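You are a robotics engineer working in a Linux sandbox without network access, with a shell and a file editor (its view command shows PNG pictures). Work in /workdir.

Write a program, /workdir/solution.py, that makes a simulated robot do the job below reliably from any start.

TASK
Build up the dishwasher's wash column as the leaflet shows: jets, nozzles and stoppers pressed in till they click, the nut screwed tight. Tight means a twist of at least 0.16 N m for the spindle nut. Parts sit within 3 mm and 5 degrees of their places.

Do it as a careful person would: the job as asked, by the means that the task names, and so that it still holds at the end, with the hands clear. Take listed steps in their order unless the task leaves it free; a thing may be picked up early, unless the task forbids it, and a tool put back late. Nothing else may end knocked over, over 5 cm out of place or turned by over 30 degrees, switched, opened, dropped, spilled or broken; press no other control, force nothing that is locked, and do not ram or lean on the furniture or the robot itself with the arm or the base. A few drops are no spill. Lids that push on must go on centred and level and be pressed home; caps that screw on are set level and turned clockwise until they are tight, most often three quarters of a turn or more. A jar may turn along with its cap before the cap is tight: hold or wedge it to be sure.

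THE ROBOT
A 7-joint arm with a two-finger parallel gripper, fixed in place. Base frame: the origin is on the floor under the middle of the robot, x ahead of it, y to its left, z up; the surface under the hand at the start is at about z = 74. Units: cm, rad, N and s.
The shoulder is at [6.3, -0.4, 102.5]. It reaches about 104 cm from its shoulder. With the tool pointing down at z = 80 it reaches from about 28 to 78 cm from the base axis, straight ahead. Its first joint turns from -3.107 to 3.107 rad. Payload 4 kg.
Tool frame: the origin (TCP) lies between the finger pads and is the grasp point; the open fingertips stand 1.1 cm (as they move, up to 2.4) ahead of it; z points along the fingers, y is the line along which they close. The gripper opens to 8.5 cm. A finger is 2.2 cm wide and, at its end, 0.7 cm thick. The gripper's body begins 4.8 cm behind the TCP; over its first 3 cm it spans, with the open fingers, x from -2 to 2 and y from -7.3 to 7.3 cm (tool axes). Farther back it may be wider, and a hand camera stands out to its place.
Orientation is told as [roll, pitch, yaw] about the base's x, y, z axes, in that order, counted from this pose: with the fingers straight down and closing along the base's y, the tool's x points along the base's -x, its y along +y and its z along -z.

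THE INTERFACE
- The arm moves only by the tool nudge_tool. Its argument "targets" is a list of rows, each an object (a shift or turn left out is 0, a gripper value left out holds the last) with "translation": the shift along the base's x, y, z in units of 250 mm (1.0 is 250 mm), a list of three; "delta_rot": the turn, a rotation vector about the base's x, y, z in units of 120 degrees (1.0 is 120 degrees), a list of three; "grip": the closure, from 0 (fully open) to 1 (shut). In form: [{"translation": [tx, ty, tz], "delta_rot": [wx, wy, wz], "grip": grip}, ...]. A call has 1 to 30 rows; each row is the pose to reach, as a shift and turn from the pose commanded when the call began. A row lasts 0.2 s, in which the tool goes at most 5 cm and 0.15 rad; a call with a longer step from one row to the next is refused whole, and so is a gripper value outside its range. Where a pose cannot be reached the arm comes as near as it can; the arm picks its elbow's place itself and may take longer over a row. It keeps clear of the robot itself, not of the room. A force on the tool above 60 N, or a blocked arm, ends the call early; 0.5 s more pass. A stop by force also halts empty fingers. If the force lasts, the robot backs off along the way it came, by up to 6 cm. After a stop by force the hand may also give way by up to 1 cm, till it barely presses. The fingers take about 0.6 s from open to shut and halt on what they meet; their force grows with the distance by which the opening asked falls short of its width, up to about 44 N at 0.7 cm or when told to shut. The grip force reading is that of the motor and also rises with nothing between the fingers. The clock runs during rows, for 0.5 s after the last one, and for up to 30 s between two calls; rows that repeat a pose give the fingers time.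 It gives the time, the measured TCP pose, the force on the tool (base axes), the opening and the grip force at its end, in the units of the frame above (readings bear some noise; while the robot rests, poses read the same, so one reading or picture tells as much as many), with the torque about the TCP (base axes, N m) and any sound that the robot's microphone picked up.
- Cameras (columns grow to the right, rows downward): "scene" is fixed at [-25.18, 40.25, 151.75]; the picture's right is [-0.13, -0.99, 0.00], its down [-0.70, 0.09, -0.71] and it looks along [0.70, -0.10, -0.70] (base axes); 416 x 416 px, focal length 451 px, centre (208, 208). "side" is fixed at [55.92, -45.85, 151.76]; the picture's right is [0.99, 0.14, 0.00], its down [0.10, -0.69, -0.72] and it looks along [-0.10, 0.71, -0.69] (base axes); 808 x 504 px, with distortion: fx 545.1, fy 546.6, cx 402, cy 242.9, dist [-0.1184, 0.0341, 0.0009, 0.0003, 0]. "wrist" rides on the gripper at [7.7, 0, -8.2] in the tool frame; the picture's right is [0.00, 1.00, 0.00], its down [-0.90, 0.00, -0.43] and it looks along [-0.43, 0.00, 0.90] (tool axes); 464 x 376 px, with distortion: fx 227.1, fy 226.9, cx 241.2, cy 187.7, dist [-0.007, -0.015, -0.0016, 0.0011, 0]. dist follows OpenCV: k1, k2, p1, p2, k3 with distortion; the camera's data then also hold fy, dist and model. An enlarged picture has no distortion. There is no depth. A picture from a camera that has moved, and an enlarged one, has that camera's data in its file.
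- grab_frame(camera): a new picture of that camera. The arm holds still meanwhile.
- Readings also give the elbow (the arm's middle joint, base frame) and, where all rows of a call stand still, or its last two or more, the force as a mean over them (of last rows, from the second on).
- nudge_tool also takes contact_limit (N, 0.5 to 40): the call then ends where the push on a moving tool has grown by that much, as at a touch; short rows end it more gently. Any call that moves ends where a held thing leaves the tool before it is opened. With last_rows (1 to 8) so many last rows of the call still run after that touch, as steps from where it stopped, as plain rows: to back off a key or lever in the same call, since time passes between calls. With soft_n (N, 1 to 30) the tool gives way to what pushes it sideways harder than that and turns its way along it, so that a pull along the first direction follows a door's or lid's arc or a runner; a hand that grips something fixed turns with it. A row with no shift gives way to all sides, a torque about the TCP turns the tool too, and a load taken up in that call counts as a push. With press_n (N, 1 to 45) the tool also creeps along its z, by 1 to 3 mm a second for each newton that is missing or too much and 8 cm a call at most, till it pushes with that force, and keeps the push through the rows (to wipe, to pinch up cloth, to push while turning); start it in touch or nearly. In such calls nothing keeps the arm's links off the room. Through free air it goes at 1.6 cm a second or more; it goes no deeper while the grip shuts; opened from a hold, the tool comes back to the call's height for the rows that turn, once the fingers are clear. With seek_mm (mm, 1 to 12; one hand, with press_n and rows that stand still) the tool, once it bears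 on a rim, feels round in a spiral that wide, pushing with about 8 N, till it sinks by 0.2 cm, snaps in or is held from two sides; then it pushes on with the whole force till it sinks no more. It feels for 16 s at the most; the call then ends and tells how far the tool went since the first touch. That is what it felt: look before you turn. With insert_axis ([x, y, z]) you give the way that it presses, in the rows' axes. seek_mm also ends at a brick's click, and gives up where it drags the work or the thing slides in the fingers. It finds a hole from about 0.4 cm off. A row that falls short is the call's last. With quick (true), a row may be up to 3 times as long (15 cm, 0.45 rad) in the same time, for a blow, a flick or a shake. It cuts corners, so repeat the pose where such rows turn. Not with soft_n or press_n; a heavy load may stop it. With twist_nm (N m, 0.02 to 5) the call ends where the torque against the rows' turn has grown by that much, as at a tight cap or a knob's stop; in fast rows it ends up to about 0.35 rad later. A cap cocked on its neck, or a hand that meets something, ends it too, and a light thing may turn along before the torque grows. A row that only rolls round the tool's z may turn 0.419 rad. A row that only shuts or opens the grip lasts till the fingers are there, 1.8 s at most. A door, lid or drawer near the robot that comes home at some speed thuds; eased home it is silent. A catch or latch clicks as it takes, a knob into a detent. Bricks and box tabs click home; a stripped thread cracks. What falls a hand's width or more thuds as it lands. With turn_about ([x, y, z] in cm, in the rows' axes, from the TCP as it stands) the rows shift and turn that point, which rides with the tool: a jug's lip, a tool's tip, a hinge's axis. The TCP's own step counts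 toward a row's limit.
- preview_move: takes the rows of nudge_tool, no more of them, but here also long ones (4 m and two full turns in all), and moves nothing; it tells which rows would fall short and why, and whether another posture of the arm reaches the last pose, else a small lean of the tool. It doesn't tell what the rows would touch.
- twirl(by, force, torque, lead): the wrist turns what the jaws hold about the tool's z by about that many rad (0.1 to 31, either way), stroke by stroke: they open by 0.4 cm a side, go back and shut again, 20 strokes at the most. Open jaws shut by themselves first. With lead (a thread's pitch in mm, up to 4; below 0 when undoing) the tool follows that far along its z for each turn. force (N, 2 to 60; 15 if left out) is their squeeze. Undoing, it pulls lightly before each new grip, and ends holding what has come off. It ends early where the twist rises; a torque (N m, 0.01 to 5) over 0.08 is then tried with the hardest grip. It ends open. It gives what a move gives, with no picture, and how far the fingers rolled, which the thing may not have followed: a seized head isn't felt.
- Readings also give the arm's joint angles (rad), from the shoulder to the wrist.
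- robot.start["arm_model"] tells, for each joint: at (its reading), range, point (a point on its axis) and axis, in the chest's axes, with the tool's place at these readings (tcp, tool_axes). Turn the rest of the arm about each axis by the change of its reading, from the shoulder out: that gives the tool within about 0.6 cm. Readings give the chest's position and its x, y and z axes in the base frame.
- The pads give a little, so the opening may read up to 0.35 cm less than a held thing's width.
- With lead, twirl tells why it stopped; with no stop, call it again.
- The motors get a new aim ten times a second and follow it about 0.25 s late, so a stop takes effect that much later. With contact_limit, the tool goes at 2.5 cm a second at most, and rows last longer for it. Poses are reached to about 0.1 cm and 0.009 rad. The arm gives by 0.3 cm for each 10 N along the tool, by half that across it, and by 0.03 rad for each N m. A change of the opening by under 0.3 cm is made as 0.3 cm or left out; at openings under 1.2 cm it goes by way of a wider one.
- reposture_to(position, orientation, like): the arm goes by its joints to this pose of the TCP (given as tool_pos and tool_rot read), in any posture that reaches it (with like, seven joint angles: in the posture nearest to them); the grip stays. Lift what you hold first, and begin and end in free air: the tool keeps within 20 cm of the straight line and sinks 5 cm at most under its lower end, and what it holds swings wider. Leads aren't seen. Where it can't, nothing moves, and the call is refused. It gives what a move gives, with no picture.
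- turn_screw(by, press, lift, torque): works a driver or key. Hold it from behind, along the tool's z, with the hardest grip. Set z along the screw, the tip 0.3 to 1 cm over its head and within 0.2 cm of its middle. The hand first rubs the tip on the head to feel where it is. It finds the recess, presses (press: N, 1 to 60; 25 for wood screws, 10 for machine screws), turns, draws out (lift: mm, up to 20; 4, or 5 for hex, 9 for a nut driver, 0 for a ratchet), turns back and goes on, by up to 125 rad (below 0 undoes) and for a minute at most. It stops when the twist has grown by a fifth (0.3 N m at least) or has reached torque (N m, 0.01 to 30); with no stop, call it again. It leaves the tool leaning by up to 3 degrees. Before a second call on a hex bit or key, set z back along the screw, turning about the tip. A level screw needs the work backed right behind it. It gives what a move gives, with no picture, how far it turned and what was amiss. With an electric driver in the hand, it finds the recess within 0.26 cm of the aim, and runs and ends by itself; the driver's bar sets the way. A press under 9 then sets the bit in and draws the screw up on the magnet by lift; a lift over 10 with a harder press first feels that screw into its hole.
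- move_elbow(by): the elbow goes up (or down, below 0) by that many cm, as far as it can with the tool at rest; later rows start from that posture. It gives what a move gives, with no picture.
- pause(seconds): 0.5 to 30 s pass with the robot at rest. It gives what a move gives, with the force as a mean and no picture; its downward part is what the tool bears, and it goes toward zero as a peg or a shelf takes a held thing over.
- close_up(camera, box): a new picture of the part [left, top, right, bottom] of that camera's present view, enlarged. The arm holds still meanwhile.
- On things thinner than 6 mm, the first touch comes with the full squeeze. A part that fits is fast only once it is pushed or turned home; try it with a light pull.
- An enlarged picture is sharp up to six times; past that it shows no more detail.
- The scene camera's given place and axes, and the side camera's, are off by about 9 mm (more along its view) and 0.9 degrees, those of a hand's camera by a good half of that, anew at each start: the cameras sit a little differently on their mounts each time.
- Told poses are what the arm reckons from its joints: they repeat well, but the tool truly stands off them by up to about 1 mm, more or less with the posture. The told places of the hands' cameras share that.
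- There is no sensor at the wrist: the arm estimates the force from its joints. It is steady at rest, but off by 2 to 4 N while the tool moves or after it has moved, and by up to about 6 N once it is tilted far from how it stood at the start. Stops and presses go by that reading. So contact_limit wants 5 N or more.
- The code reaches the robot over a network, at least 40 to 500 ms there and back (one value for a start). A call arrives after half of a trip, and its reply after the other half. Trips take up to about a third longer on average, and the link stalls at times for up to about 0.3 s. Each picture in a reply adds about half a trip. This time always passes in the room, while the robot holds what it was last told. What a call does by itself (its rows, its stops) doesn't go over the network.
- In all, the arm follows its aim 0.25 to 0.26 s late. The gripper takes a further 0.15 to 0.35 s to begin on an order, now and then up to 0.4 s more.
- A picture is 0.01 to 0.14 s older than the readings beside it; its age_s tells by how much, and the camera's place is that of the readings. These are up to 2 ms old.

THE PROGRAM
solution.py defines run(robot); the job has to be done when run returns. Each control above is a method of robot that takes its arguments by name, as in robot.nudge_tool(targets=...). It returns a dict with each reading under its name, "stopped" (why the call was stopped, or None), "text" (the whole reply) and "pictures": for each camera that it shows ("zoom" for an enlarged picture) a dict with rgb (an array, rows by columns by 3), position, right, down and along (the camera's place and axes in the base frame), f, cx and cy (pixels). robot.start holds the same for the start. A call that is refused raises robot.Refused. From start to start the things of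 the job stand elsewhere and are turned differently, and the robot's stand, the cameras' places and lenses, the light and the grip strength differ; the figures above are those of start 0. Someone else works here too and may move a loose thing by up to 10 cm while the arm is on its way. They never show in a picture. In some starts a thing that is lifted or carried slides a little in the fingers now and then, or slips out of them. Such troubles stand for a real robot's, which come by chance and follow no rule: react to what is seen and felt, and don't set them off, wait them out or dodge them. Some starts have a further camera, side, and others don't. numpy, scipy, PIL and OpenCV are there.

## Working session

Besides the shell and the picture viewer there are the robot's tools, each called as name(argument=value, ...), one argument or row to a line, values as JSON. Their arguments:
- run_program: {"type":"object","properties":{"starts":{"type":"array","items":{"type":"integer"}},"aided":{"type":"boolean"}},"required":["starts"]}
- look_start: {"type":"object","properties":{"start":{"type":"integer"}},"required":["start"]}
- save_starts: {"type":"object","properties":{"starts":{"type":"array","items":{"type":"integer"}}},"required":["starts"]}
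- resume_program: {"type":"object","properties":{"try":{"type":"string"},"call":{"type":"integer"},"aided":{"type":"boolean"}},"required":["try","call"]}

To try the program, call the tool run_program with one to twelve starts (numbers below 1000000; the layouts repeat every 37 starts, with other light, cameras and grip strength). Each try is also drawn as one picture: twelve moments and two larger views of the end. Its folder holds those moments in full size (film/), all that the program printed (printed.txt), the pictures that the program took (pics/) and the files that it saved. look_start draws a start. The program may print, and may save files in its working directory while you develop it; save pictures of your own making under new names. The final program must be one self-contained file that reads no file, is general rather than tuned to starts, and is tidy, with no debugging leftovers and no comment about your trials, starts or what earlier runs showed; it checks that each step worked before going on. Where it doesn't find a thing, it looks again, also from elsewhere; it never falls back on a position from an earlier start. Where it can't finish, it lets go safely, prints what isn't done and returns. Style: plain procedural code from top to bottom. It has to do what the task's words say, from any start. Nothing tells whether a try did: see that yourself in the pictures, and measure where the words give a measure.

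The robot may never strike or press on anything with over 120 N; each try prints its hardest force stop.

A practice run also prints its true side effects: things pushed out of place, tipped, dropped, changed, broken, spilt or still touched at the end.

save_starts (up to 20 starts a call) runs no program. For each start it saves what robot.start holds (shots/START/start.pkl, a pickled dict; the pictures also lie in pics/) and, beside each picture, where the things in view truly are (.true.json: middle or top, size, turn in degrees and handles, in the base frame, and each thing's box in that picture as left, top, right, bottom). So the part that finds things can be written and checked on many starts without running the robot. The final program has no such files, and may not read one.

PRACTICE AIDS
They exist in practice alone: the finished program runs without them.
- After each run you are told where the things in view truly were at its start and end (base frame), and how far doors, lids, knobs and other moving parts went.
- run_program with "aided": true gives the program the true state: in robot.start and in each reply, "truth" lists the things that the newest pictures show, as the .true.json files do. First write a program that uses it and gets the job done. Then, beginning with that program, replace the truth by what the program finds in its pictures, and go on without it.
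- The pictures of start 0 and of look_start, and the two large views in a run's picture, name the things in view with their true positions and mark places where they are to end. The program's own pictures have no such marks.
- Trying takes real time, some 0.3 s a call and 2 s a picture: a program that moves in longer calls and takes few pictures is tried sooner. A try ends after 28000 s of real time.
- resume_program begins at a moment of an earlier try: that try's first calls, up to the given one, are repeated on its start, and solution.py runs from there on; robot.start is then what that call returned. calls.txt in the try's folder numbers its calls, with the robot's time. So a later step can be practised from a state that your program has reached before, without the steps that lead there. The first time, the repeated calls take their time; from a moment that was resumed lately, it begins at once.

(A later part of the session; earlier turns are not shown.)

```bash
cd /workdir/dev; cat a_head.py b_geom.py c_pic.py d_hand.py e_cal.py
```

```text
"""Builds up the dishwasher's wash column in the order of the leaflet.

Lengths are in cm, angles in rad, forces in N. A pose is a position and a rotation matrix. The
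hand's attitude is told by its heading (where the side with the camera points) and its lean about
the closing line (above 0 the camera is on the upper side).
"""
import cv2
import numpy as np
from scipy.optimize import least_squares
from scipy.spatial.transform import Rotation

UP = np.array([0.0, 0.0, 1.0])

# Turned parts as (radius, height) outlines. Height 0 is the face that a part is seated on.
PROFILE = {
    'jet': [(0, -0.8), (0.36, -0.8), (0.45, -0.68), (0.45, 0), (0.8, 0), (0.8, 1.1), (0.48, 1.4), (0.2, 1.4), (0, 1.4)],
    'nozzle': [(0, -0.8), (0.22, -0.8), (0.32, -0.68), (0.32, 0), (0.7, 0), (0.7, 1.1), (0.42, 1.4), (0.1, 1.4), (0, 1.4)],
    'stopper': [(0, -0.8), (0.48, -0.8), (0.6, -0.68), (0.6, 0), (1.0, 0), (1.0, 1.0), (0, 1.25)],
    'bung': [(0, -2.2), (0.88, -2.2), (1.0, -2.08), (1.0, 0), (1.3, 0), (1.3, 1.25), (1.15, 1.4), (0, 1.4)],
    'ring': [(0.65, 0), (1.6, 0), (1.6, 0.8), (0.65, 0.8)],
    'bush': [(0.65, 0), (1.2, 0), (1.2, 1.6), (0.65, 1.6)],
    'nut': [(0.62, 0), (1.6, 0), (1.6, 1.5), (0.62, 1.5)],
    'cup': [(0, 0), (2.15, 0), (2.15, 3.4), (1.95, 3.4), (1.95, 0.2), (0, 0.2)],
}
COLOURED, TWO_SIDED = ('jet', 'nozzle', 'stopper', 'bung'), ('ring', 'bush', 'nut')
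# The parts that are pressed in: their arm, and their holes' distances from its hub.
PLUGS = {'stopper': ('wash arm', [14.4]), 'jet': ('wash arm', [5.2, 10.0]), 'nozzle': ('rinse arm', [6.5, 13.0])}
# How a part is held: its radius there, the stretch of its height that the pads touch, the height that they
# should stay above, and how far over its seat it may be let go.
HOLD = {'jet': (0.8, 0, 1.1, 0.05, 0.4), 'nozzle': (0.7, 0, 1.1, 0.05, 0.4), 'stopper': (1.0, 0, 1.0, 0.05, 0.4),
        'bung': (1.3, 0, 1.25, -0.2, 1.0), 'cup': (2.15, 2.3, 3.4, 1.9, 0.9), 'ring': (1.6, 0, 0.8, -0.2, 3.2), 'bush': (1.2, 0, 1.6, 0, 2.5),
        'nut': (1.6, 0, 1.5, 0.2, 0.0), 'wash arm': (1.5, -1.6, 0, -1.6, 2.5), 'rinse arm': (1.15, -1.2, 0.4, -1.2, 2.5)}
# Spray arms, from the middle of the upper face; holes are (distance from the hub, radius).
ARM = {
    'wash arm': dict(length=32.0, width=3.0, depth=1.6, hub=(1.5, 1.0), holes=[(5.2, 0.52), (10.0, 0.52), (14.4, 0.67)]),
    'rinse arm': dict(length=29.0, width=2.2, depth=1.2, hub=(1.15, 0.8), holes=[(6.5, 0.38), (13.0, 0.38)]),
}
# The column, from the middle of its block's upper face.
BLOCK = (20.0, 14.0, 3.0)
CUP_WELLS, CUP_WELL_RADIUS = [(6.2, 1.2), (-6.2, 1.2)], 2.275
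BUNG_WELL, BUNG_WELL_RADIUS = (0.0, -4.7), 1.075
WELL_DEPTH, BOSS_HEIGHT, SPINDLE_HEIGHT = 2.2, 2.0, 11.35
THICKNESS = {'ring': 0.8, 'wash arm': 2.6, 'bush': 1.6, 'rinse arm': 2.0}

# The trays, from the middle of the floor: the rack's middle and length, its holes, and the side of the arm's two rests.
TRAY = {
    'wash tray': dict(rack=(0.0, 27.8), holes=[(-12.5, 0.5), (-7.5, 0.5), (-2.5, 0.5), (2.5, 0.5), (7.5, 0.65), (12.5, 0.65)], rests=7.0),
    'rinse tray': dict(rack=(-5.0, 17.8), holes=[(-12.5, 0.36), (-7.5, 0.36), (-2.5, 0.36), (2.5, 0.36)], rests=-7.0),
}
TRAY_SIZE, TRAY_FLOOR, RIM = (34.0, 22.0), 0.4, 0.4
# How many there are of each part, in the order in which they are looked for.
COUNT = {'wash arm': 1, 'rinse arm': 1, 'jet': 4, 'stopper': 2, 'bung': 1, 'ring': 2, 'bush': 1, 'nozzle': 4, 'cup': 2, 'nut': 1}

LEAFLET = ['bung', 'cup', 'cup', 'ring', 'wash arm'] + ['stopper'] * 2 + ['jet'] * 4 + ['bush', 'rinse arm'] + ['nozzle'] * 4 + ['ring', 'nut']
# Where a part is tried if it meets its seat's rim: along the hand's heading, and across it.
TRIALS = [(0, 0), (0.2, 0), (-0.2, 0), (0, 0.2), (0, -0.2), (0.4, 0), (-0.4, 0), (0.25, 0.25), (-0.25, -0.25), (0.25, -0.25), (-0.25, 0.25)]
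NUT_TWIST, NUT_PITCH = 0.35, 1.75

state = {}


class Setback(Exception):
    """A move went wrong, and the step has to be taken up anew."""


class Unfinished(Exception):
    """The job cannot be carried on."""


# ---------------------------------------------------------------- geometry

def wrap(angle):
    return (angle + np.pi) % (2 * np.pi) - np.pi


def unit(vector):
    return vector / np.linalg.norm(vector, axis=-1, keepdims=True)


def flat(angle):
    return np.array([np.cos(angle), np.sin(angle), 0.0])


def bearing(vector):
    return np.arctan2(vector[1], vector[0])


def apart(first, second):
    """The distance between points as seen from above."""
    return np.linalg.norm(np.subtract(first, second)[..., :2], axis=-1)


def turned(vector):
    return Rotation.from_rotvec(vector).as_matrix()


def turn_between(first, second):
    return Rotation.from_matrix(second @ first.T).as_rotvec()


def frame_along(axis):
    """A rotation whose z is the given axis."""
    side = unit(np.cross([1, 0, 0] if abs(axis[2]) > 0.7 else UP, axis))
    return np.stack([side, np.cross(axis, side), axis], 1)


def circle(x, y, z, radius, count=32):
    """Edge samples, each a point and its tangent."""
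    a = (np.arange(count) + 0.5) * 2 * np.pi / count
    return np.stack([x + radius * np.cos(a), y + radius * np.sin(a), z + 0 * a, -np.sin(a), np.cos(a), 0 * a], 1)


def segment(start, end, spacing):
    start, run = np.array(start, float), np.subtract(end, start)
    count = max(2, int(np.linalg.norm(run) / spacing))
    return np.hstack([start + np.outer((np.arange(count) + 0.5) / count, run), np.tile(unit(run), (count, 1))])


def rectangle(length, width, z, spacing=0.5, x=0.0, y=0.0):
    corners = [(x + a * length / 2, y + b * width / 2, z) for a, b in ((-1, -1), (1, -1), (1, 1), (-1, 1))]
    return np.vstack([segment(corners[i - 1], corners[i], spacing) for i in range(4)])


def placed(edges, pos, rot):
    return np.hstack([edges[:, :3] @ rot.T + pos, edges[:, 3:] @ rot.T])


def inside_part(kind, points):
    """Which points, in a turned part's own frame, lie in its material."""
    if ('section', kind) not in state:
        section = np.zeros((400, 150), np.uint8)
        cv2.fillPoly(section, [np.int32(np.round(np.array(PROFILE[kind]) * 50 + [0, 150]))], 1)
        state['section', kind] = cv2.erode(section, np.ones((3, 3), np.uint8)) > 0
    r = np.clip(np.hypot(points[..., 0], points[..., 1]) * 50 + 0.5, 0, 149).astype(int)
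    return state['section', kind][np.clip(points[..., 2] * 50 + 150.5, 0, 399).astype(int), r]


def outline(kind, eye):
    """The edges of a thing that show from the point eye, both in the thing's own frame."""
    if kind == 'column':
        return np.vstack([rectangle(*BLOCK[:2], 0), circle(*BUNG_WELL, 0, BUNG_WELL_RADIUS, 24),
                          circle(0, 0, BOSS_HEIGHT, 1.7, 24), circle(0, 0, SPINDLE_HEIGHT, 0.5, 16)]
                         + [circle(x, y, 0, CUP_WELL_RADIUS, 40) for x, y in CUP_WELLS])
    if kind in TRAY:
        tray = TRAY[kind]
        return np.vstack([rectangle(tray['rack'][1], 2.4, 1.0, x=tray['rack'][0])] + [circle(x, 0, 1.0, r, 12) for x, r in tray['holes']]
                         + [rectangle(0.8, 4.4, 0.8, x=x, y=tray['rests']) for x in (-11, 11)])
    if kind in ARM:
        arm = ARM[kind]
        radius, height = arm['hub']
        rim = rectangle(arm['length'], arm['width'], 0, 0.3)
        return np.vstack([rim[np.abs(rim[:, 0]) > radius + 0.5], circle(0, 0, height, radius), circle(0, 0, height, 0.67, 20)]
                         + [circle(side * x, 0, 0, r, 20) for x, r in arm['holes'] for side in (-1, 1)])
    profile = PROFILE[kind]
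    steep = eye[2] > 1.2 * np.hypot(eye[0], eye[1])
    edges = [circle(0, 0, z, r, int(16 + 20 * r)) for (r, z), (_, below) in zip(profile, np.roll(profile, 1, 0))
             if r > 0 and (not 0 < z - below < 0.2 or z < 0 and steep)]
    for (r0, z0), (r1, z1) in zip(profile, profile[1:]):
        if z1 - z0 > 0.25:
            cosine = (r0 + (r1 - r0) * (eye[2] - z0) / (z1 - z0)) / max(np.hypot(eye[0], eye[1]), 1e-6)
            for side in (-1, 1) if abs(cosine) < 1 else ():
                way = flat(bearing(eye) + side * np.arccos(cosine))
                edges.append(segment(r0 * way + z0 * UP, r1 * way + z1 * UP, 0.1))
    edges = np.vstack(edges)
    sight = edges[:, None, :3] + np.geomspace(0.08, 5, 30)[:, None] * unit(eye - edges[:, :3])[:, None]
    return edges[~inside_part(kind, sight).any(1)]


# ---------------------------------------------------------------- pictures

def told_pose(picture):
    left, _, right = np.linalg.svd(np.stack([picture['right'], picture['down'], picture['along']], 1))
    return np.array(picture['position'], float), left @ right


def corrected(view, error):
    """The view with its camera's told place put right by the error of its mount."""
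    pos, rot = view['told']
    return dict(view, pos=pos + rot @ error[:3], rot=rot @ turned(error[3:]))


def project(view, points):
    local = (np.asarray(points, float) - view['pos']) @ view['rot']
    depth = np.maximum(local[..., 2], 1e-3)
    return np.stack([view['cx'] - 0.5 + view['f'] * local[..., 0] / depth,
                     view['cy'] - 0.5 + view['f'] * local[..., 1] / depth], -1)


def sight_lines(view, pixels):
    x, y = np.moveaxis((np.asarray(pixels, float) + 0.5 - [view['cx'], view['cy']]) / view['f'], -1, 0)
    return unit(np.stack([x, y, np.ones_like(x)], -1) @ view['rot'].T)


def on_level(view, pixels, z):
    rays = sight_lines(view, pixels)
    return view['pos'] + rays * ((z - view['pos'][2]) / rays[..., 2])[..., None]


def in_picture(view, pixels, margin=0):
    height, width = view['rgb'].shape[:2]
    return np.all((pixels >= margin) & (pixels <= [width - 1 - margin, height - 1 - margin]), -1)


def sample(image, pixels):
    pixels = np.clip(pixels, -9, 9999).astype(np.float32)
    return cv2.remap(image, pixels[..., 0], pixels[..., 1], cv2.INTER_LINEAR)


def pixels_and_normals(view, edges):
    pixels = project(view, edges[:, :3])
    along = unit(project(view, edges[:, :3] + 0.01 * edges[:, 3:]) - pixels + 1e-9)
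    return pixels, along[:, ::-1] * [1, -1]


def snap(view, edges, reach, shift=0):
    """For each edge sample: the picture's nearest clear edge, its normal and a weight."""
    pixels, normals = pixels_and_normals(view, edges)
    pixels = pixels + shift
    steps = np.arange(-int(reach) - 3, int(reach) + 4)
    strip = sum(sample(view['smooth'], pixels[:, None] + steps[:, None] * normals[:, None] + aside * (normals[:, ::-1] * [-1, 1])[:, None])
                for aside in (-1.5, 0, 1.5)) / 3
    slope = np.linalg.norm(strip[:, 2:] - strip[:, :-2], axis=-1) / 2
    middle, steps = slope[:, 1:-1], steps[2:-2]
    merit = np.sqrt(middle) * (middle >= slope[:, :-2]) * (middle > slope[:, 2:]) * np.exp(-0.5 * (steps / reach) ** 2)
    best, rows = merit.argmax(1), np.arange(len(edges))
    before, peak, after = (slope[rows, best + k] for k in range(3))
    offset = steps[best] + np.clip(0.5 * (before - after) / np.minimum(before - 2 * peak + after, -1e-6), -0.5, 0.5)
    weight = np.clip((peak - 1.0) / 3, 0, 1) * (merit.max(1) > 0) * in_picture(view, pixels, reach + 4)
    return pixels + offset[:, None] * normals, normals, weight


def best_shift(view, edges, reach, stride=2):
    """The shift in the picture that lays the edge samples best on its edges, and how well (0 to 1)."""
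    if ('grain', stride) not in view:
        soft = cv2.GaussianBlur(view['smooth'], (0, 0), 0.5 * stride)
        dx, dy = (cv2.Sobel(soft, cv2.CV_32F, *order)[::stride, ::stride] / 8 for order in ((1, 0), (0, 1)))
        scale = (dx * dx + dy * dy).sum(-1) + 4
        view['grain', stride] = np.dstack([(dx * dx - dy * dy).sum(-1) / scale, 2 * (dx * dy).sum(-1) / scale])
    pixels, normals = pixels_and_normals(view, edges)
    count = int(reach / stride)
    cells = np.round(pixels / stride).astype(int)
    grain = cv2.copyMakeBorder(view['grain', stride], *[2 * count] * 4, cv2.BORDER_CONSTANT)
    total = np.zeros((2 * count + 1, 2 * count + 1), np.float32)
    for (x, y), (nx, ny) in zip(cells + count, normals):
        patch = grain[y:y + 2 * count + 1, x:x + 2 * count + 1]
        if min(x, y) >= 0 and patch.shape[:2] == total.shape:
            total += patch[..., 0] * np.float32(nx * nx - ny * ny) + patch[..., 1] * np.float32(2 * nx * ny)
    y, x = np.unravel_index(total.argmax(), total.shape)
    return stride * np.array([x - count, y - count]), total.max() / len(edges)


def behind_fingers(view, points):
    """Which points the fingers hide in a picture of the hand's camera."""
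    pos, rot = view['hand']
    eye, local = (view['pos'] - pos) @ rot, (points - pos) @ rot
    hidden = np.zeros(len(points), bool)
    for low, high in hand_boxes(view['width'], 0.3)[:FINGER_BOXES]:
        near, far = np.sort([(low - 0.04 - eye) / (local - eye + 1e-9), (high + 0.04 - eye) / (local - eye + 1e-9)], 0)
        hidden |= near.max(1) < np.minimum(far.min(1), 1)
    return hidden


def seen_edges(view, kind, pos, rot, hidden=None):
    """The edge samples of a thing that show in the view, in the thing's own frame."""
    edges = outline(kind, (view['pos'] - pos) @ rot)
    points = edges[:, :3] @ rot.T + pos
    keep = ~behind_fingers(view, points) & in_picture(view, project(view, points), 6)
    return edges[keep if hidden is None else keep & ~hidden(view, edges[:, :3])]


def fit(views, kind, pos, rot, play, reaches=(5, 3, 2, 2), axes=np.eye(3), shifts=None, hidden=None, slack=1e-4):
    """Lays a thing's outline on the edges in the views.

    play tells how far it may be from the given pose, in shifts along and turns about the axes, and
    slack how far each camera may be off. Returns the pose and the share of the outline that the pictures bear out.
    """
    stiffness = 1 / np.r_[play, [slack] * 2 * len(views)] ** 2
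    change, start_pos, start_rot, share = np.zeros(len(stiffness)), pos, rot, 0.0

    def aside(number):
        return views[number]['rot'][:, :2] @ change[6 + 2 * number:8 + 2 * number]

    for index, reach in enumerate(reaches):
        marks = []
        for number, view in enumerate(views):
            edges = seen_edges(view, kind, pos, rot, hidden)
            if len(edges) > 4:
                shift = shifts[number] if shifts and index == 0 else 0
                marks.append((number, edges[:, :3], *snap(view, placed(edges, pos + aside(number), rot), reach, shift)))
        if not marks:
            return pos, rot, 0.0
        for tolerance in (20 * reach if shifts and index == 0 else reach, reach / 2, reach / 3):
            rows, errors = [], []
            for number, points, found, normals, _ in marks:
                view, lever = views[number], points @ rot.T
                pixels = project(view, pos + aside(number) + lever)
                slope = np.stack([((project(view, pos + aside(number) + lever + 0.01 * way) - pixels) * normals).sum(1) * 100 for way in axes.T], 1)
                rows.append(np.hstack([slope, np.cross(lever @ axes, slope), np.kron(np.eye(len(views))[number], slope @ axes.T @ view['rot'][:, :2])]))
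                errors.append(((found - pixels) * normals).sum(1))
            rows, errors, clear = np.vstack(rows), np.concatenate(errors), np.concatenate([m[4] for m in marks])
            weights = 0.3 * clear / (1 + (errors / tolerance) ** 2) ** 2
            change += np.linalg.solve(rows.T @ (weights[:, None] * rows) + np.diag(stiffness), rows.T @ (weights * errors) - stiffness * change)
            pos, rot = start_pos + axes @ change[:3], turned(axes @ change[3:6]) @ start_rot
        share = np.mean(clear * (np.abs(errors) < 1.2))
    return pos, rot, share


# ---------------------------------------------------------------- the hand

SHOULDER = np.array([6.0, 0.0, 102.5])
UPPER_ARM, FOREARM, WRIST_TO_TOOL = 42.1, 31.4, 31.0
CAMERA = np.array([7.69, 0.0, -8.2])
FULL_WIDTH, PAD_HALF_WIDTH = 8.5, 1.1
FINGER_BOXES = 7


def tip_reach(width):
    """How far the fingertips stand ahead of the tool point at this opening."""
    return np.interp(width, [0, 1.7, 3.0, 4.3, 6.0, 7.3, 8.5], [2.4, 2.39, 2.32, 2.19, 1.88, 1.55, 1.1])


def hand_boxes(width, link_gap=-1.6):
    """The hand as boxes in the tool frame: pads, fingers, links and palm, then wrist, camera and plug."""
    tip, half = tip_reach(width), width / 2
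    boxes = []
    for x, inner, outer, back, front in ((1.1, half, half + 0.75, tip - 3.75, tip), (0.8, half + 0.7, half + 1.45, tip - 3.75, tip - 0.9),
                                         (1.95, max(half + link_gap, 0.1), 6.3 + half / 4, -7.8, tip - 3.6)):
        boxes += [([-x, inner, back], [x, outer, front]), ([-x, -outer, back], [x, -inner, front])]
    boxes += [([-2.0, -4.0, -8.0], [2.0, 4.0, -4.8]), ([-4.0, -4.0, -12.0], [4.0, 4.0, -7.8]), ([-4.7, -4.7, -36.0], [4.7, 4.7, -12.0]),
              ([4.0, -1.4, -11.2], [10.1, 1.4, -7.5]), ([4.0, -4.6, -16.0], [7.6, 4.6, -11.2]), ([-6.4, -1.6, -13.0], [-4.0, 1.6, -8.4])]
    return np.array(boxes)


def attitude(heading, lean=0.0):
    return turned((heading + np.pi) * UP) @ turned([0, lean, 0]) @ np.diag([-1.0, 1.0, -1.0])


def heading_of(rot):
    return bearing(rot[:, 1]) + np.pi / 2


def lean_of(rot):
    return np.arctan2(rot[:, 2] @ flat(heading_of(rot)), -rot[2, 2])


def azimuth(pos):
    return bearing(pos - SHOULDER)


def polar(radius, angle, z):
    return np.r_[SHOULDER[:2], z] + radius * flat(angle)


def posture(pos, rot):
    """The joint angles for a tool pose with the elbow up, or None beyond the arm's reach."""
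    wrist = pos - WRIST_TO_TOOL * rot[:, 2] - SHOULDER
    span = np.linalg.norm(wrist)
    if not UPPER_ARM - FOREARM < span < UPPER_ARM + FOREARM:
        return None
    elbow = np.arccos((span ** 2 - UPPER_ARM ** 2 - FOREARM ** 2) / (2 * UPPER_ARM * FOREARM))
    shoulder = np.arccos(wrist[2] / span) - np.arctan2(FOREARM * np.sin(elbow), UPPER_ARM + FOREARM * np.cos(elbow))
    turn = bearing(wrist)
    forearm = np.sin(shoulder + elbow) * flat(turn) + np.cos(shoulder + elbow) * UP
    level, hinge = flat(turn + np.pi / 2), unit(np.cross(forearm, rot[:, 2]) + 1e-9)
    return np.array([turn, shoulder, 0.0, elbow, np.arctan2(np.cross(hinge, level) @ forearm, hinge @ level),
                     np.arccos(forearm @ rot[:, 2]), np.arctan2(hinge @ rot[:, 0], -hinge @ rot[:, 1])])


def strain(pos, rot):
    """How near a pose takes the arm to its limits: 0 is easy, and from 1 on it is out of reach."""
    joints = posture(pos, rot)
    if joints is None:
        return 9.0
    elbow, twist, bend, roll = np.abs(joints[3:])
    return max(0, (0.8 - elbow) / 0.45, (elbow - 2.1) / 0.35, (twist - 1.6) / 0.6, (0.7 - bend) / 0.4, (bend - 1.6) / 0.35, (roll - 2.2) / 0.65)


def act(name, **arguments):
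    reply = getattr(state['robot'], name)(**arguments)
    take_readings(reply)
    return reply


def take_readings(reply):
    """Notes a reply. The tool's place is read with a small offset from where the hand's camera is told to be."""
    if 'tool_pos' in reply:
        state['pos'], state['width'] = reply['tool_pos'] + np.median(state['offsets'], 0), reply['width']
        state['rot'] = Rotation.from_euler('xyz', reply['tool_rot']).as_matrix() @ np.diag([-1.0, 1.0, -1.0])
        state['aim'], state['reply'] = (state['pos'], state['rot']), reply
    state['heard'] += str(reply.get('heard', ''))


def follow(path, width=None, **options):
    """Takes the tool through the poses of the path. Returns the last reply."""
    while path:
        pos, rot = state['aim']
        rows = []
        for to_pos, to_rot in path[:30]:
            turn = turn_between(rot, to_rot)
            if np.linalg.norm(turn) > 2.8:
                break
            rows.append({'translation': ((to_pos - pos) / 25).tolist(), 'delta_rot': (turn / np.radians(120)).tolist()})
            if width is not None:
                rows[-1]['grip'] = float(np.clip(1 - width / FULL_WIDTH, 0, 1))
        reply = act('nudge_tool', targets=rows, **options)
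        (pos, rot), path = path[len(rows) - 1], path[len(rows):]
        if reply['stopped']:
            break
        if np.linalg.norm(pos - state['pos']) < 0.13 and np.linalg.norm(turn_between(rot, state['rot'])) < 0.013:
            state['aim'] = (pos, rot)
        elif path and np.linalg.norm(pos - state['pos']) > 0.6:
            break
    return reply


def move(pos, rot=None, width=None, step=4.0, **options):
    """Goes straight to a pose, in rows of up to step cm."""
    start, start_rot = state['aim']
    turn = np.zeros(3) if rot is None else turn_between(start_rot, rot)
    count = int(max(np.linalg.norm(pos - start) / step, np.linalg.norm(turn) / 0.125)) + 1
    shares = np.arange(1, count + 1) / count
    return follow([(start + share * (pos - start), turned(share * turn) @ start_rot) for share in shares], width, **options)


def shift(offset, step=4.0, **options):
    return move(state['aim'][0] + offset, None, step=step, **options)


def settle(pos, rot):
    """Goes to a pose and trims what the arm misses of it."""
    move(pos, rot)
    for _ in range(3):
        miss = pos - state['pos']
        if np.abs(miss).max() < 0.055 and np.linalg.norm(turn_between(rot, state['rot'])) < 0.011:
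            break
        follow([(state['aim'][0] + np.clip(miss, -0.04, 0.04) if np.abs(miss).max() < 0.1 else pos, rot)] * 3)
    return np.linalg.norm(pos - state['pos']) < 0.2


def set_width(width):
    return follow([state['aim']], width)


def picture_of(point, span):
    """An enlarged picture from the hand's camera, about span cm wide at the point."""
    lens = state['lens']
    view = corrected(dict(lens, told=(state['pos'] + state['rot'] @ CAMERA, state['rot'] @ lens['rot'])), state['camera error'])
    size = np.array(lens['size'], float)
    half = size / 2 * np.clip(span * lens['f'] / ((point - view['pos']) @ view['rot'][:, 2]) / size[0], 1 / 6, 0.95)
    middle = np.clip(project(view, point), half, size - half)
    picture = act('close_up', camera='wrist', box=np.r_[middle - half, middle + half].tolist())['pictures']['zoom']
    pos, rot = told_pose(picture)
    state['rot'] = rot @ lens['rot'].T
    state['pos'] = pos - state['rot'] @ CAMERA
    state['offsets'].append(state['pos'] - state['reply']['tool_pos'])
    return corrected(dict(picture, told=(pos, rot), hand=(state['pos'], state['rot']), width=state['width'],
                          smooth=cv2.GaussianBlur(picture['rgb'].astype(np.float32), (0, 0), 1.0)), state['camera error'])


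def note_lens(picture):
    """Notes how the camera is turned on the hand, and what it sees."""
    state['lens'] = dict(rot=state['rot'].T @ told_pose(picture)[1], f=picture['f'], cx=picture['cx'], cy=picture['cy'], size=picture['rgb'].shape[1::-1])


# ---------------------------------------------------------------- calibration

def pad_edges(view, side):
    """The outline of one open pad's flank, which the hand's camera sees."""
    edges = np.vstack([segment((1.1, side * 4.4, 0.66), (1.1, side * 4.85, 0.66), 0.02)]
                      + [segment((1.1, side * y, 0.5), (1.1, side * y, -1.3), 0.1) for y in (4.435, 4.935)])
    return placed(edges, *view['hand'])


def solve_camera(pad_views, column_views, pos, yaw):
    """The hand camera's mounting error and the column's pose, from pictures of the pads and of the column.

    Returns them in one vector, and the share of the edges that they fit.
    """
    guess = np.r_[state['camera error'], pos, yaw]

    def outlines(x):
        column = placed(outline('column', None), x[6:9], turned(x[9] * UP))
        return ([(view, pad_edges(view, side), 2.0) for view, side in pad_views]
                + [(view, column, 1.0) for view in column_views])

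    def misses(x, marks):
        return np.concatenate([((project(corrected(view, x[:6]), edges[:, :3]) - found) * normals).sum(1) * weight * trust
                               for (view, edges, trust), (found, normals, weight) in zip(outlines(x), marks)]
                              + [x[:3], x[3:6] * 60] + [[(x[8] - pos[2]) * 10]] * 100)

    for index, reach in enumerate((4, 4, 3, 2, 2)):
        marks = []
        for view, edges, trust in outlines(guess):
            view = corrected(view, guess[:6])
            marks.append(snap(view, edges, reach, best_shift(view, edges, view['f'] / (8 if trust > 1 else 15))[0] if index == 0 else 0))
        result = least_squares(misses, guess, args=(marks,), loss='soft_l1' if index == 0 else 'cauchy', x_scale='jac')
        guess = result.x
    return guess, np.mean(np.abs(result.fun[result.fun != 0]) < 1.2)
```

```bash
cd /workdir/dev; cat f_look.py g_room.py h_find.py
```

```text
# ---------------------------------------------------------------- telling how a part lies

def colour_mask(rgb, kind):
    """How much each pixel has of a part's colour, from 0 to 1."""
    r, g, b = np.moveaxis(rgb.astype(np.float32), -1, 0)
    share = {'jet': lambda: (b - np.maximum(r, 0.75 * g + 0.25 * r)) / (b + 20) - 0.22,
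             'stopper': lambda: (r - g - 1.5 * np.abs(g - b)) / (r + 20) - 0.27,
             'bung': lambda: (g - np.maximum(r, 1.15 * b)) / (g + 20) - 0.14,
             'nozzle': lambda: (np.minimum(r, 1.15 * g) - b - np.maximum(r - 1.5 * g, 0)) / (r + 20) - 0.36}['nozzle' if kind == 'bush' else kind]()
    return np.clip(share * 8 + 0.5, 0, 1)


def middle_of(kind):
    return (PROFILE[kind][0][1] + max(z for _, z in PROFILE[kind])) / 2


def centre_of(thing):
    return thing['pos'] + (middle_of(thing['kind']) * thing['rot'][:, 2] if thing['kind'] in PROFILE else 0)


def silhouette_shift(view, kind, pos, rot, reach, stride=4):
    """The shift in the picture that lays a coloured part's silhouette best on its colour, and how well (0 to 1)."""
    if ('colour', kind) not in view:
        mask = cv2.resize(colour_mask(view['smooth'], kind), None, fx=1 / stride, fy=1 / stride, interpolation=cv2.INTER_AREA)
        view['colour', kind] = cv2.copyMakeBorder(mask, *[200] * 4, cv2.BORDER_CONSTANT)
    rims = [(project(view, circle(0, 0, z, r, 16)[:, :3] @ rot.T + pos) + 0.5) / stride - 0.5 for r, z in PROFILE[kind]]
    low, high = np.floor(np.min(rims, (0, 1))).astype(int) - 6, np.ceil(np.max(rims, (0, 1))).astype(int) + 7
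    shape = np.zeros((high - low)[::-1], np.uint8)
    for pair in zip(rims, rims[1:]):
        cv2.fillConvexPoly(shape, cv2.convexHull(np.int32((np.vstack(pair) - low) * 16)), 1, shift=4)
    border, count = cv2.dilate(shape, np.ones((11, 11), np.uint8)) - shape, min(int(reach / stride), 80)
    patch = view['colour', kind][max(low[1] + 200 - count, 0):high[1] + 200 + count, max(low[0] + 200 - count, 0):high[0] + 200 + count]
    if patch.shape != (shape.shape[0] + 2 * count, shape.shape[1] + 2 * count):
        return np.zeros(2), 0.0
    inner, outer = (cv2.matchTemplate(patch, part.astype(np.float32), cv2.TM_CCORR) for part in (shape, border))
    overlap = inner / (shape.sum() + np.maximum(outer, 0))
    y, x = np.unravel_index(overlap.argmax(), overlap.shape)
    return stride * np.array([x - count, y - count]), overlap.max()


def match(view, kind, pos, rot, reach):
    """The shift in the picture, of up to reach cm, at which a thing is best seen, and how well."""
    reach = reach * view['f'] / np.linalg.norm(pos - view['pos'])
    if kind in COLOURED:
        return silhouette_shift(view, kind, pos, rot, reach)
    edges = seen_edges(view, kind, pos, rot)
    return best_shift(view, placed(edges, pos, rot), reach) if len(edges) > 8 else (np.zeros(2), 0.0)


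def identify(views, kind, centre, reach):
    """Tries the ways that a turned part may rest near the centre. Returns the thing and its outline's share."""
    ways = [UP] + ([] if kind in TWO_SIDED else [-UP]) + [flat(a) for a in np.arange(0, np.pi * (1 if kind in TWO_SIDED else 2), np.pi / 12)]
    slanted = [unit(flat(a) + side * UP) for a in np.arange(0, 2 * np.pi, np.pi / 9) for side in (-2.5, -1, -0.4, 0.4, 1, 2.5)]
    best = (None, 0.0)
    for axes in (ways, slanted):
        trials = []
        for axis in axes:
            pos, rot = centre - middle_of(kind) * axis, frame_along(axis)
            shifts, scores = zip(*[match(view, kind, pos, rot, reach) for view in views])
            trials.append((np.mean(scores), shifts, pos, rot))
        for _, shifts, pos, rot in sorted(trials, key=lambda trial: -trial[0])[:3]:
            pos, rot, share = fit(views, kind, pos, rot, [reach] * 3 + [0.2] * 3, (7, 5, 3, 2, 2), shifts=shifts, slack=0.03)
            share -= 0.1 * (1 - rot[2, 2]) * (kind == 'cup')
            if share > best[1]:
                best = (dict(kind=kind, pos=pos, rot=rot), share)
        if best[1] > 0.75:
            break
    return best


# ---------------------------------------------------------------- the room and the way through it

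def window(centre, half, cell):
    """A square grid on the table."""
    return dict(corner=np.array(centre[:2], float) - half, cell=cell, size=(int(2 * half / cell),) * 2)


def cells_of(grid, points):
    return (np.asarray(points)[..., :2] - grid['corner']) / grid['cell']


def value_at(grid, values, points):
    x, y = np.moveaxis(np.clip(cells_of(grid, points) + 0.5, 0, grid['size'][0] - 1).astype(int), -1, 0)
    return values[y, x]


def disc(grid, radius):
    return cv2.getStructuringElement(cv2.MORPH_ELLIPSE, (2 * round(radius / grid['cell']) + 1,) * 2)


def lattice(xs, ys, zs):
    return np.stack(np.meshgrid(xs, ys, zs), -1).reshape(-1, 3)


def slab(x, y, length, width, low, high):
    return lattice([x - length / 2, x + length / 2], [y - width / 2, y + width / 2], [low, high])


def frustum(first, second):
    return np.vstack([circle(0, 0, z, r, 24)[:, :3] for r, z in (first, second)])


def solids(kind):
    """A thing as convex solids, each given by its corners in the thing's own frame."""
    if kind == 'column':
        return [slab(0, 0, *BLOCK[:2], -BLOCK[2], 0), frustum((1.7, 0), (1.7, BOSS_HEIGHT))]
    if kind == 'spindle':
        return [frustum((0.6, 0), (0.6, SPINDLE_HEIGHT))]
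    if kind in TRAY:
        tray, (length, width) = TRAY[kind], TRAY_SIZE
        return ([slab(0, 0, length, width, 0, 0), slab(tray['rack'][0], 0, tray['rack'][1], 2.4, 0, 1.0)]
                + [piece for side in (-1, 1) for piece in (slab(side * (length - RIM) / 2, 0, RIM, width, 0, 0.6),
                                                           slab(0, side * (width - RIM) / 2, length, RIM, 0, 0.6),
                                                           slab(side * 11, tray['rests'], 0.8, 4.4, 0, 0.8))])
    if kind in ARM:
        arm = ARM[kind]
        return ([slab(share * arm['length'], 0, arm['length'] / 16, arm['width'], -arm['depth'], 0) for share in np.arange(-7.5, 8) / 16]
                + [frustum((arm['hub'][0], 0), arm['hub'])])
    return [frustum(*pair) for pair in zip(PROFILE[kind], PROFILE[kind][1:])]


def solids_of(thing):
    if ('solids', thing['kind']) not in state:
        state['solids', thing['kind']] = solids(thing['kind'])
    return [corners @ thing['rot'].T + thing['pos'] for corners in state['solids', thing['kind']]]


def height_map(grid, things):
    """The height of the table, of these things and of what else stands on it, over a grid."""
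    heights = np.full(grid['size'], state['table'], np.float32)
    for corners in sorted((corners for thing in things for corners in solids_of(thing)), key=lambda corners: corners[:, 2].max()):
        cv2.fillConvexPoly(heights, cv2.convexHull(np.int32(cells_of(grid, corners) * 16)), corners[:, 2].max(), shift=4)
    room = state['room']
    onto = np.c_[np.eye(2) * grid['cell'] / room['cell'], cells_of(room, grid['corner'])]
    return np.maximum(heights, cv2.warpAffine(state['clutter'], onto, grid['size'], flags=cv2.INTER_NEAREST | cv2.WARP_INVERSE_MAP))


def others(*left_out):
    return [thing for thing in state['things'] if not any(thing is other for other in left_out)]


def room_map(things, margin):
    return cv2.dilate(height_map(state['room'], things), disc(state['room'], margin))


def headroom(grid, heights, points):
    """How far a set of points may sink before it touches the height map."""
    return (points[..., 2] - value_at(grid, heights, points)).min(-1)


def underside(width, lean):
    """Points on the faces of the hand that look down at this lean: those of the fingers, and those of the rest."""
    key = ('underside', round(width, 1), lean > 0)
    if key not in state:
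        faces = []
        for index, box in enumerate(hand_boxes(key[1])):
            x, y, z = (np.linspace(low, high, int((high - low) / (0.25 if index < 4 else 1.0)) + 2) for low, high in box.T)
            faces.append(np.vstack([lattice(x, y, z[-1]), lattice(x[0 if lean > 0 else -1], y, z)]))
        state[key] = np.vstack(faces[:4]), np.vstack(faces[4:])
    return state[key]


def swings(start, end):
    """Ways round the robot's base from one pose to another, with the hand leaning early, evenly, late or not in between."""
    first, last = (np.array([apart(pos, SHOULDER), azimuth(pos), pos[2], wrap(heading_of(rot) - azimuth(pos)), lean_of(rot)])
                   for pos, rot in (start, end))
    roll = state['reply']['joint angles'][6]
    first[3] = roll + wrap(first[3] - roll)
    turned_first, turned_last = np.r_[first[:4], last[4]], np.r_[last[:4], first[4]]
    upright = [np.r_[min(key[0], 62), key[1:4], 0] for key in (first, last)]
    for keys in ([first, last], [first, turned_last, last], [first, turned_first, last], [first, *upright, last]):
        path = [start]
        for a, b in zip(keys, keys[1:]):
            run = b - a
            count = int(max(np.linalg.norm(run[:3] * [1, max(a[0], b[0]), 1]) / 3, np.hypot(run[1] + run[3], run[4]) / 0.13)) + 1
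            for key in a + np.outer(np.arange(1, count + 1) / count, run):
                path.append((polar(*key[:3]), attitude(key[1] + key[3], key[4])))
        yield path


def arched(path, heights, width):
    """The path, raised so that the hand and what it holds pass over the height map."""
    load = np.vstack(solids_of(state['held'])) if state['held'] else np.zeros((0, 3))
    z = np.array([pos[2] + max(0, 1.5 - headroom(state['room'], heights, np.vstack([*underside(width, lean_of(rot)), load]) @ rot.T + pos))
                  for pos, rot in path])
    for _ in range(len(z) ** 2):
        z[1:-1] = np.maximum(z[1:-1], (z[:-2] + z[2:]) / 2)
    return [(np.r_[pos[:2], height], rot) for (pos, rot), height in zip(path, z)]


def way_to(pos, rot, width):
    """The easiest path to a pose over all that stands in the way, and its strain."""
    heights = np.maximum(room_map(state['things'], 2.0), state['table'] + 4)
    best = (None, np.inf)
    for path in swings(state['aim'], (pos, rot)):
        path = arched(path, heights, width)
        worst = max(strain(*pose) for pose in path)
        if worst < best[1]:
            best = (path, worst)
        if worst < max(0.8, strain(pos, rot), strain(*state['aim'])) + 0.1:
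            break
    return best


def expect(reply):
    if reply['stopped']:
        raise Setback(reply['stopped'])


def travel(pos, rot, width=None):
    """Goes to a pose: straight up as far as is needed, over all that stands in the way, and straight down."""
    path, _ = way_to(pos, rot, max(state['width'], width or 0))
    if path[0][0][2] > state['aim'][0][2] + 0.3:
        expect(move(path[0][0]))
    steps = []
    for (a, _), (b, to_rot) in zip(path, path[1:]):
        count = int(np.linalg.norm(b - a) / 4.5) + 1
        steps += [(a + (b - a) * (index + 1) / count, to_rot) for index in range(count)]
    expect(follow(steps, width))
    if np.linalg.norm(path[-1][0] - state['pos']) > 1.0 or np.linalg.norm(turn_between(rot, state['rot'])) > 0.1:
        raise Setback('the arm fell short')
    if abs(state['reply']['joint angles'][2]) > 0.45:
        act('move_elbow', by=10)
    if np.linalg.norm(pos - state['pos']) > 0.2:
        expect(move(pos, rot))


# ---------------------------------------------------------------- finding things from above

def free_of_fingers(view):
    """A mask of the part of a picture that the hand leaves free."""
    mask = np.zeros(view['rgb'].shape[:2], np.uint8)
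    mask[2:-2, 2:-2] = 1
    pos, rot = view['hand']
    for box in hand_boxes(view['width'])[:FINGER_BOXES] + [[-0.3], [0.3]]:
        corners = np.stack(np.meshgrid(*box.T), -1).reshape(-1, 3)
        cv2.fillConvexPoly(mask, cv2.convexHull(np.int32(np.clip(project(view, corners @ rot.T + pos), -9999, 9999))), 0)
    return mask


def laid_flat(view, image, grid, level):
    """An image of the view laid on the grid at this height."""
    lens = np.array([[view['f'], 0, view['cx'] - 0.5], [0, view['f'], view['cy'] - 0.5], [0, 0, 1]])
    plane = np.c_[np.eye(3, 2) * grid['cell'], np.r_[grid['corner'], level] - view['pos']]
    return cv2.warpPerspective(image, lens @ view['rot'].T @ plane, grid['size'], flags=cv2.INTER_LINEAR | cv2.WARP_INVERSE_MAP)


def fused(views, grid, level, picture, finish=lambda image: image):
    """The mean over the views of what picture makes of each, laid on the grid."""
    total, count = 0.0, 0.0
    for view in views:
        seen = cv2.erode(laid_flat(view, free_of_fingers(view), grid, level), np.ones((5, 5), np.uint8)).astype(np.float32)
        if seen.any():
            total = total + np.atleast_3d(finish(laid_flat(view, picture(view), grid, level))) * seen[..., None]
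            count = count + seen
    return np.zeros(grid['size'] + (2,), np.float32) + total / np.atleast_3d(count + 0.2).astype(np.float32)


def edge_directions(image):
    """Where an image has edges, as the cosine and sine of twice their direction."""
    dx, dy = (cv2.Sobel(image, cv2.CV_32F, *order) / 8 for order in ((1, 0), (0, 1)))
    xx, yy, xy = (cv2.transform(product, np.ones((1, 3))) for product in (dx * dx, dy * dy, dx * dy))
    return np.dstack([(xx - yy) / (xx + yy + 25), 2 * xy / (xx + yy + 25)])


def peaks(score, grid, level, least, spacing):
    """The places of a map's highest values, best first, each with its cell."""
    size = 2 * int(spacing / grid['cell']) + 1
    rows, columns = np.nonzero((score >= cv2.dilate(score, np.ones((size, size), np.uint8))) & (score > least))
    return [(np.r_[grid['corner'] + grid['cell'] * np.array([x, y]), level], (y, x))
            for _, y, x in sorted(zip(-score[rows, columns], rows, columns))]


def spot(views, grid, edges, level, yaws=(0.0,), least=0.25, spacing=1.5):
    """Where a flat outline shows at this height. Returns (score, place, yaw) for each find, best first."""
    def soft(view):
        return cv2.GaussianBlur(view['smooth'], (0, 0), 0.4 * grid['cell'] * view['f'] / (view['pos'][2] - level))

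    directions = cv2.split(fused(views, grid, level, soft, edge_directions))
    best, best_yaw = np.full(grid['size'], -1, np.float32), np.zeros(grid['size'])
    half = int(np.hypot(*edges[:, :2].T).max() / grid['cell']) + 2
    for yaw in yaws:
        x, y, _, along_x, along_y, _ = placed(edges, 0, turned(yaw * UP)).T
        kernels = np.zeros((2, 2 * half + 1, 2 * half + 1), np.float32)
        for kernel, values in zip(kernels, (along_y ** 2 - along_x ** 2, -2 * along_x * along_y)):
            np.add.at(kernel, tuple(np.round(np.array([y, x]) / grid['cell']).astype(int) + half), values / len(edges))
        score = sum(cv2.filter2D(part, -1, kernel, borderType=cv2.BORDER_CONSTANT) for part, kernel in zip(directions, kernels))
        best_yaw[score > best] = yaw
        best = np.maximum(best, score)
    return [(best[cell], place, best_yaw[cell]) for place, cell in peaks(best, grid, level, least, spacing)]


def stereo_points(views):
    """The points in space on which the first view agrees with the others."""
    def local_mean(image):
        return cv2.blur(image, (7, 7))

    first, greys = views[0], [cv2.GaussianBlur(view['rgb'].astype(np.float32).mean(-1), (0, 0), 0.8) for view in views]
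    lenses = [np.array([[view['f'], 0, view['cx'] - 0.5], [0, view['f'], view['cy'] - 0.5], [0, 0, 1]]) for view in views]
    mean = local_mean(greys[0])
    spread = local_mean(greys[0] ** 2) - mean ** 2
    nearness = np.linspace(1 / 110, 1 / 14, 80)
    likeness = np.zeros((len(nearness), *mean.shape), np.float32)
    for layer, near in zip(likeness, nearness):
        for view, grey, lens in zip(views[1:], greys[1:], lenses[1:]):
            plane = view['rot'].T @ (first['rot'] + near * np.outer(first['pos'] - view['pos'], UP))
            other = cv2.warpPerspective(grey, lens @ plane @ np.linalg.inv(lenses[0]), mean.shape[::-1], flags=cv2.INTER_LINEAR | cv2.WARP_INVERSE_MAP)
            other_mean = local_mean(other)
            layer += (local_mean(other * greys[0]) - mean * other_mean) / np.sqrt((spread + 1) * (local_mean(other ** 2) - other_mean ** 2 + 1)) / 2
    best = likeness.argmax(0)
    rows, columns = np.nonzero((likeness.max(0) > 0.85) & (best > 0) & (best < len(nearness) - 1) & (free_of_fingers(first) > 0))
    curves, best = likeness[:, rows, columns], best[rows, columns]
    before, peak, after = (curves[best + k, np.arange(len(best))] for k in (-1, 0, 1))
    sure = peak - np.where(np.abs(np.arange(len(nearness))[:, None] - best) > 3, curves, -1).max(0) > 0.12
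    depth = 1 / np.interp(best + 0.5 * (before - after) / (before - 2 * peak + after - 1e-6), np.arange(len(nearness)), nearness)
    rays = sight_lines(first, np.stack([columns, rows], 1))
    return (first['pos'] + rays * (depth / (rays @ first['rot'][:, 2]))[:, None])[sure]
```

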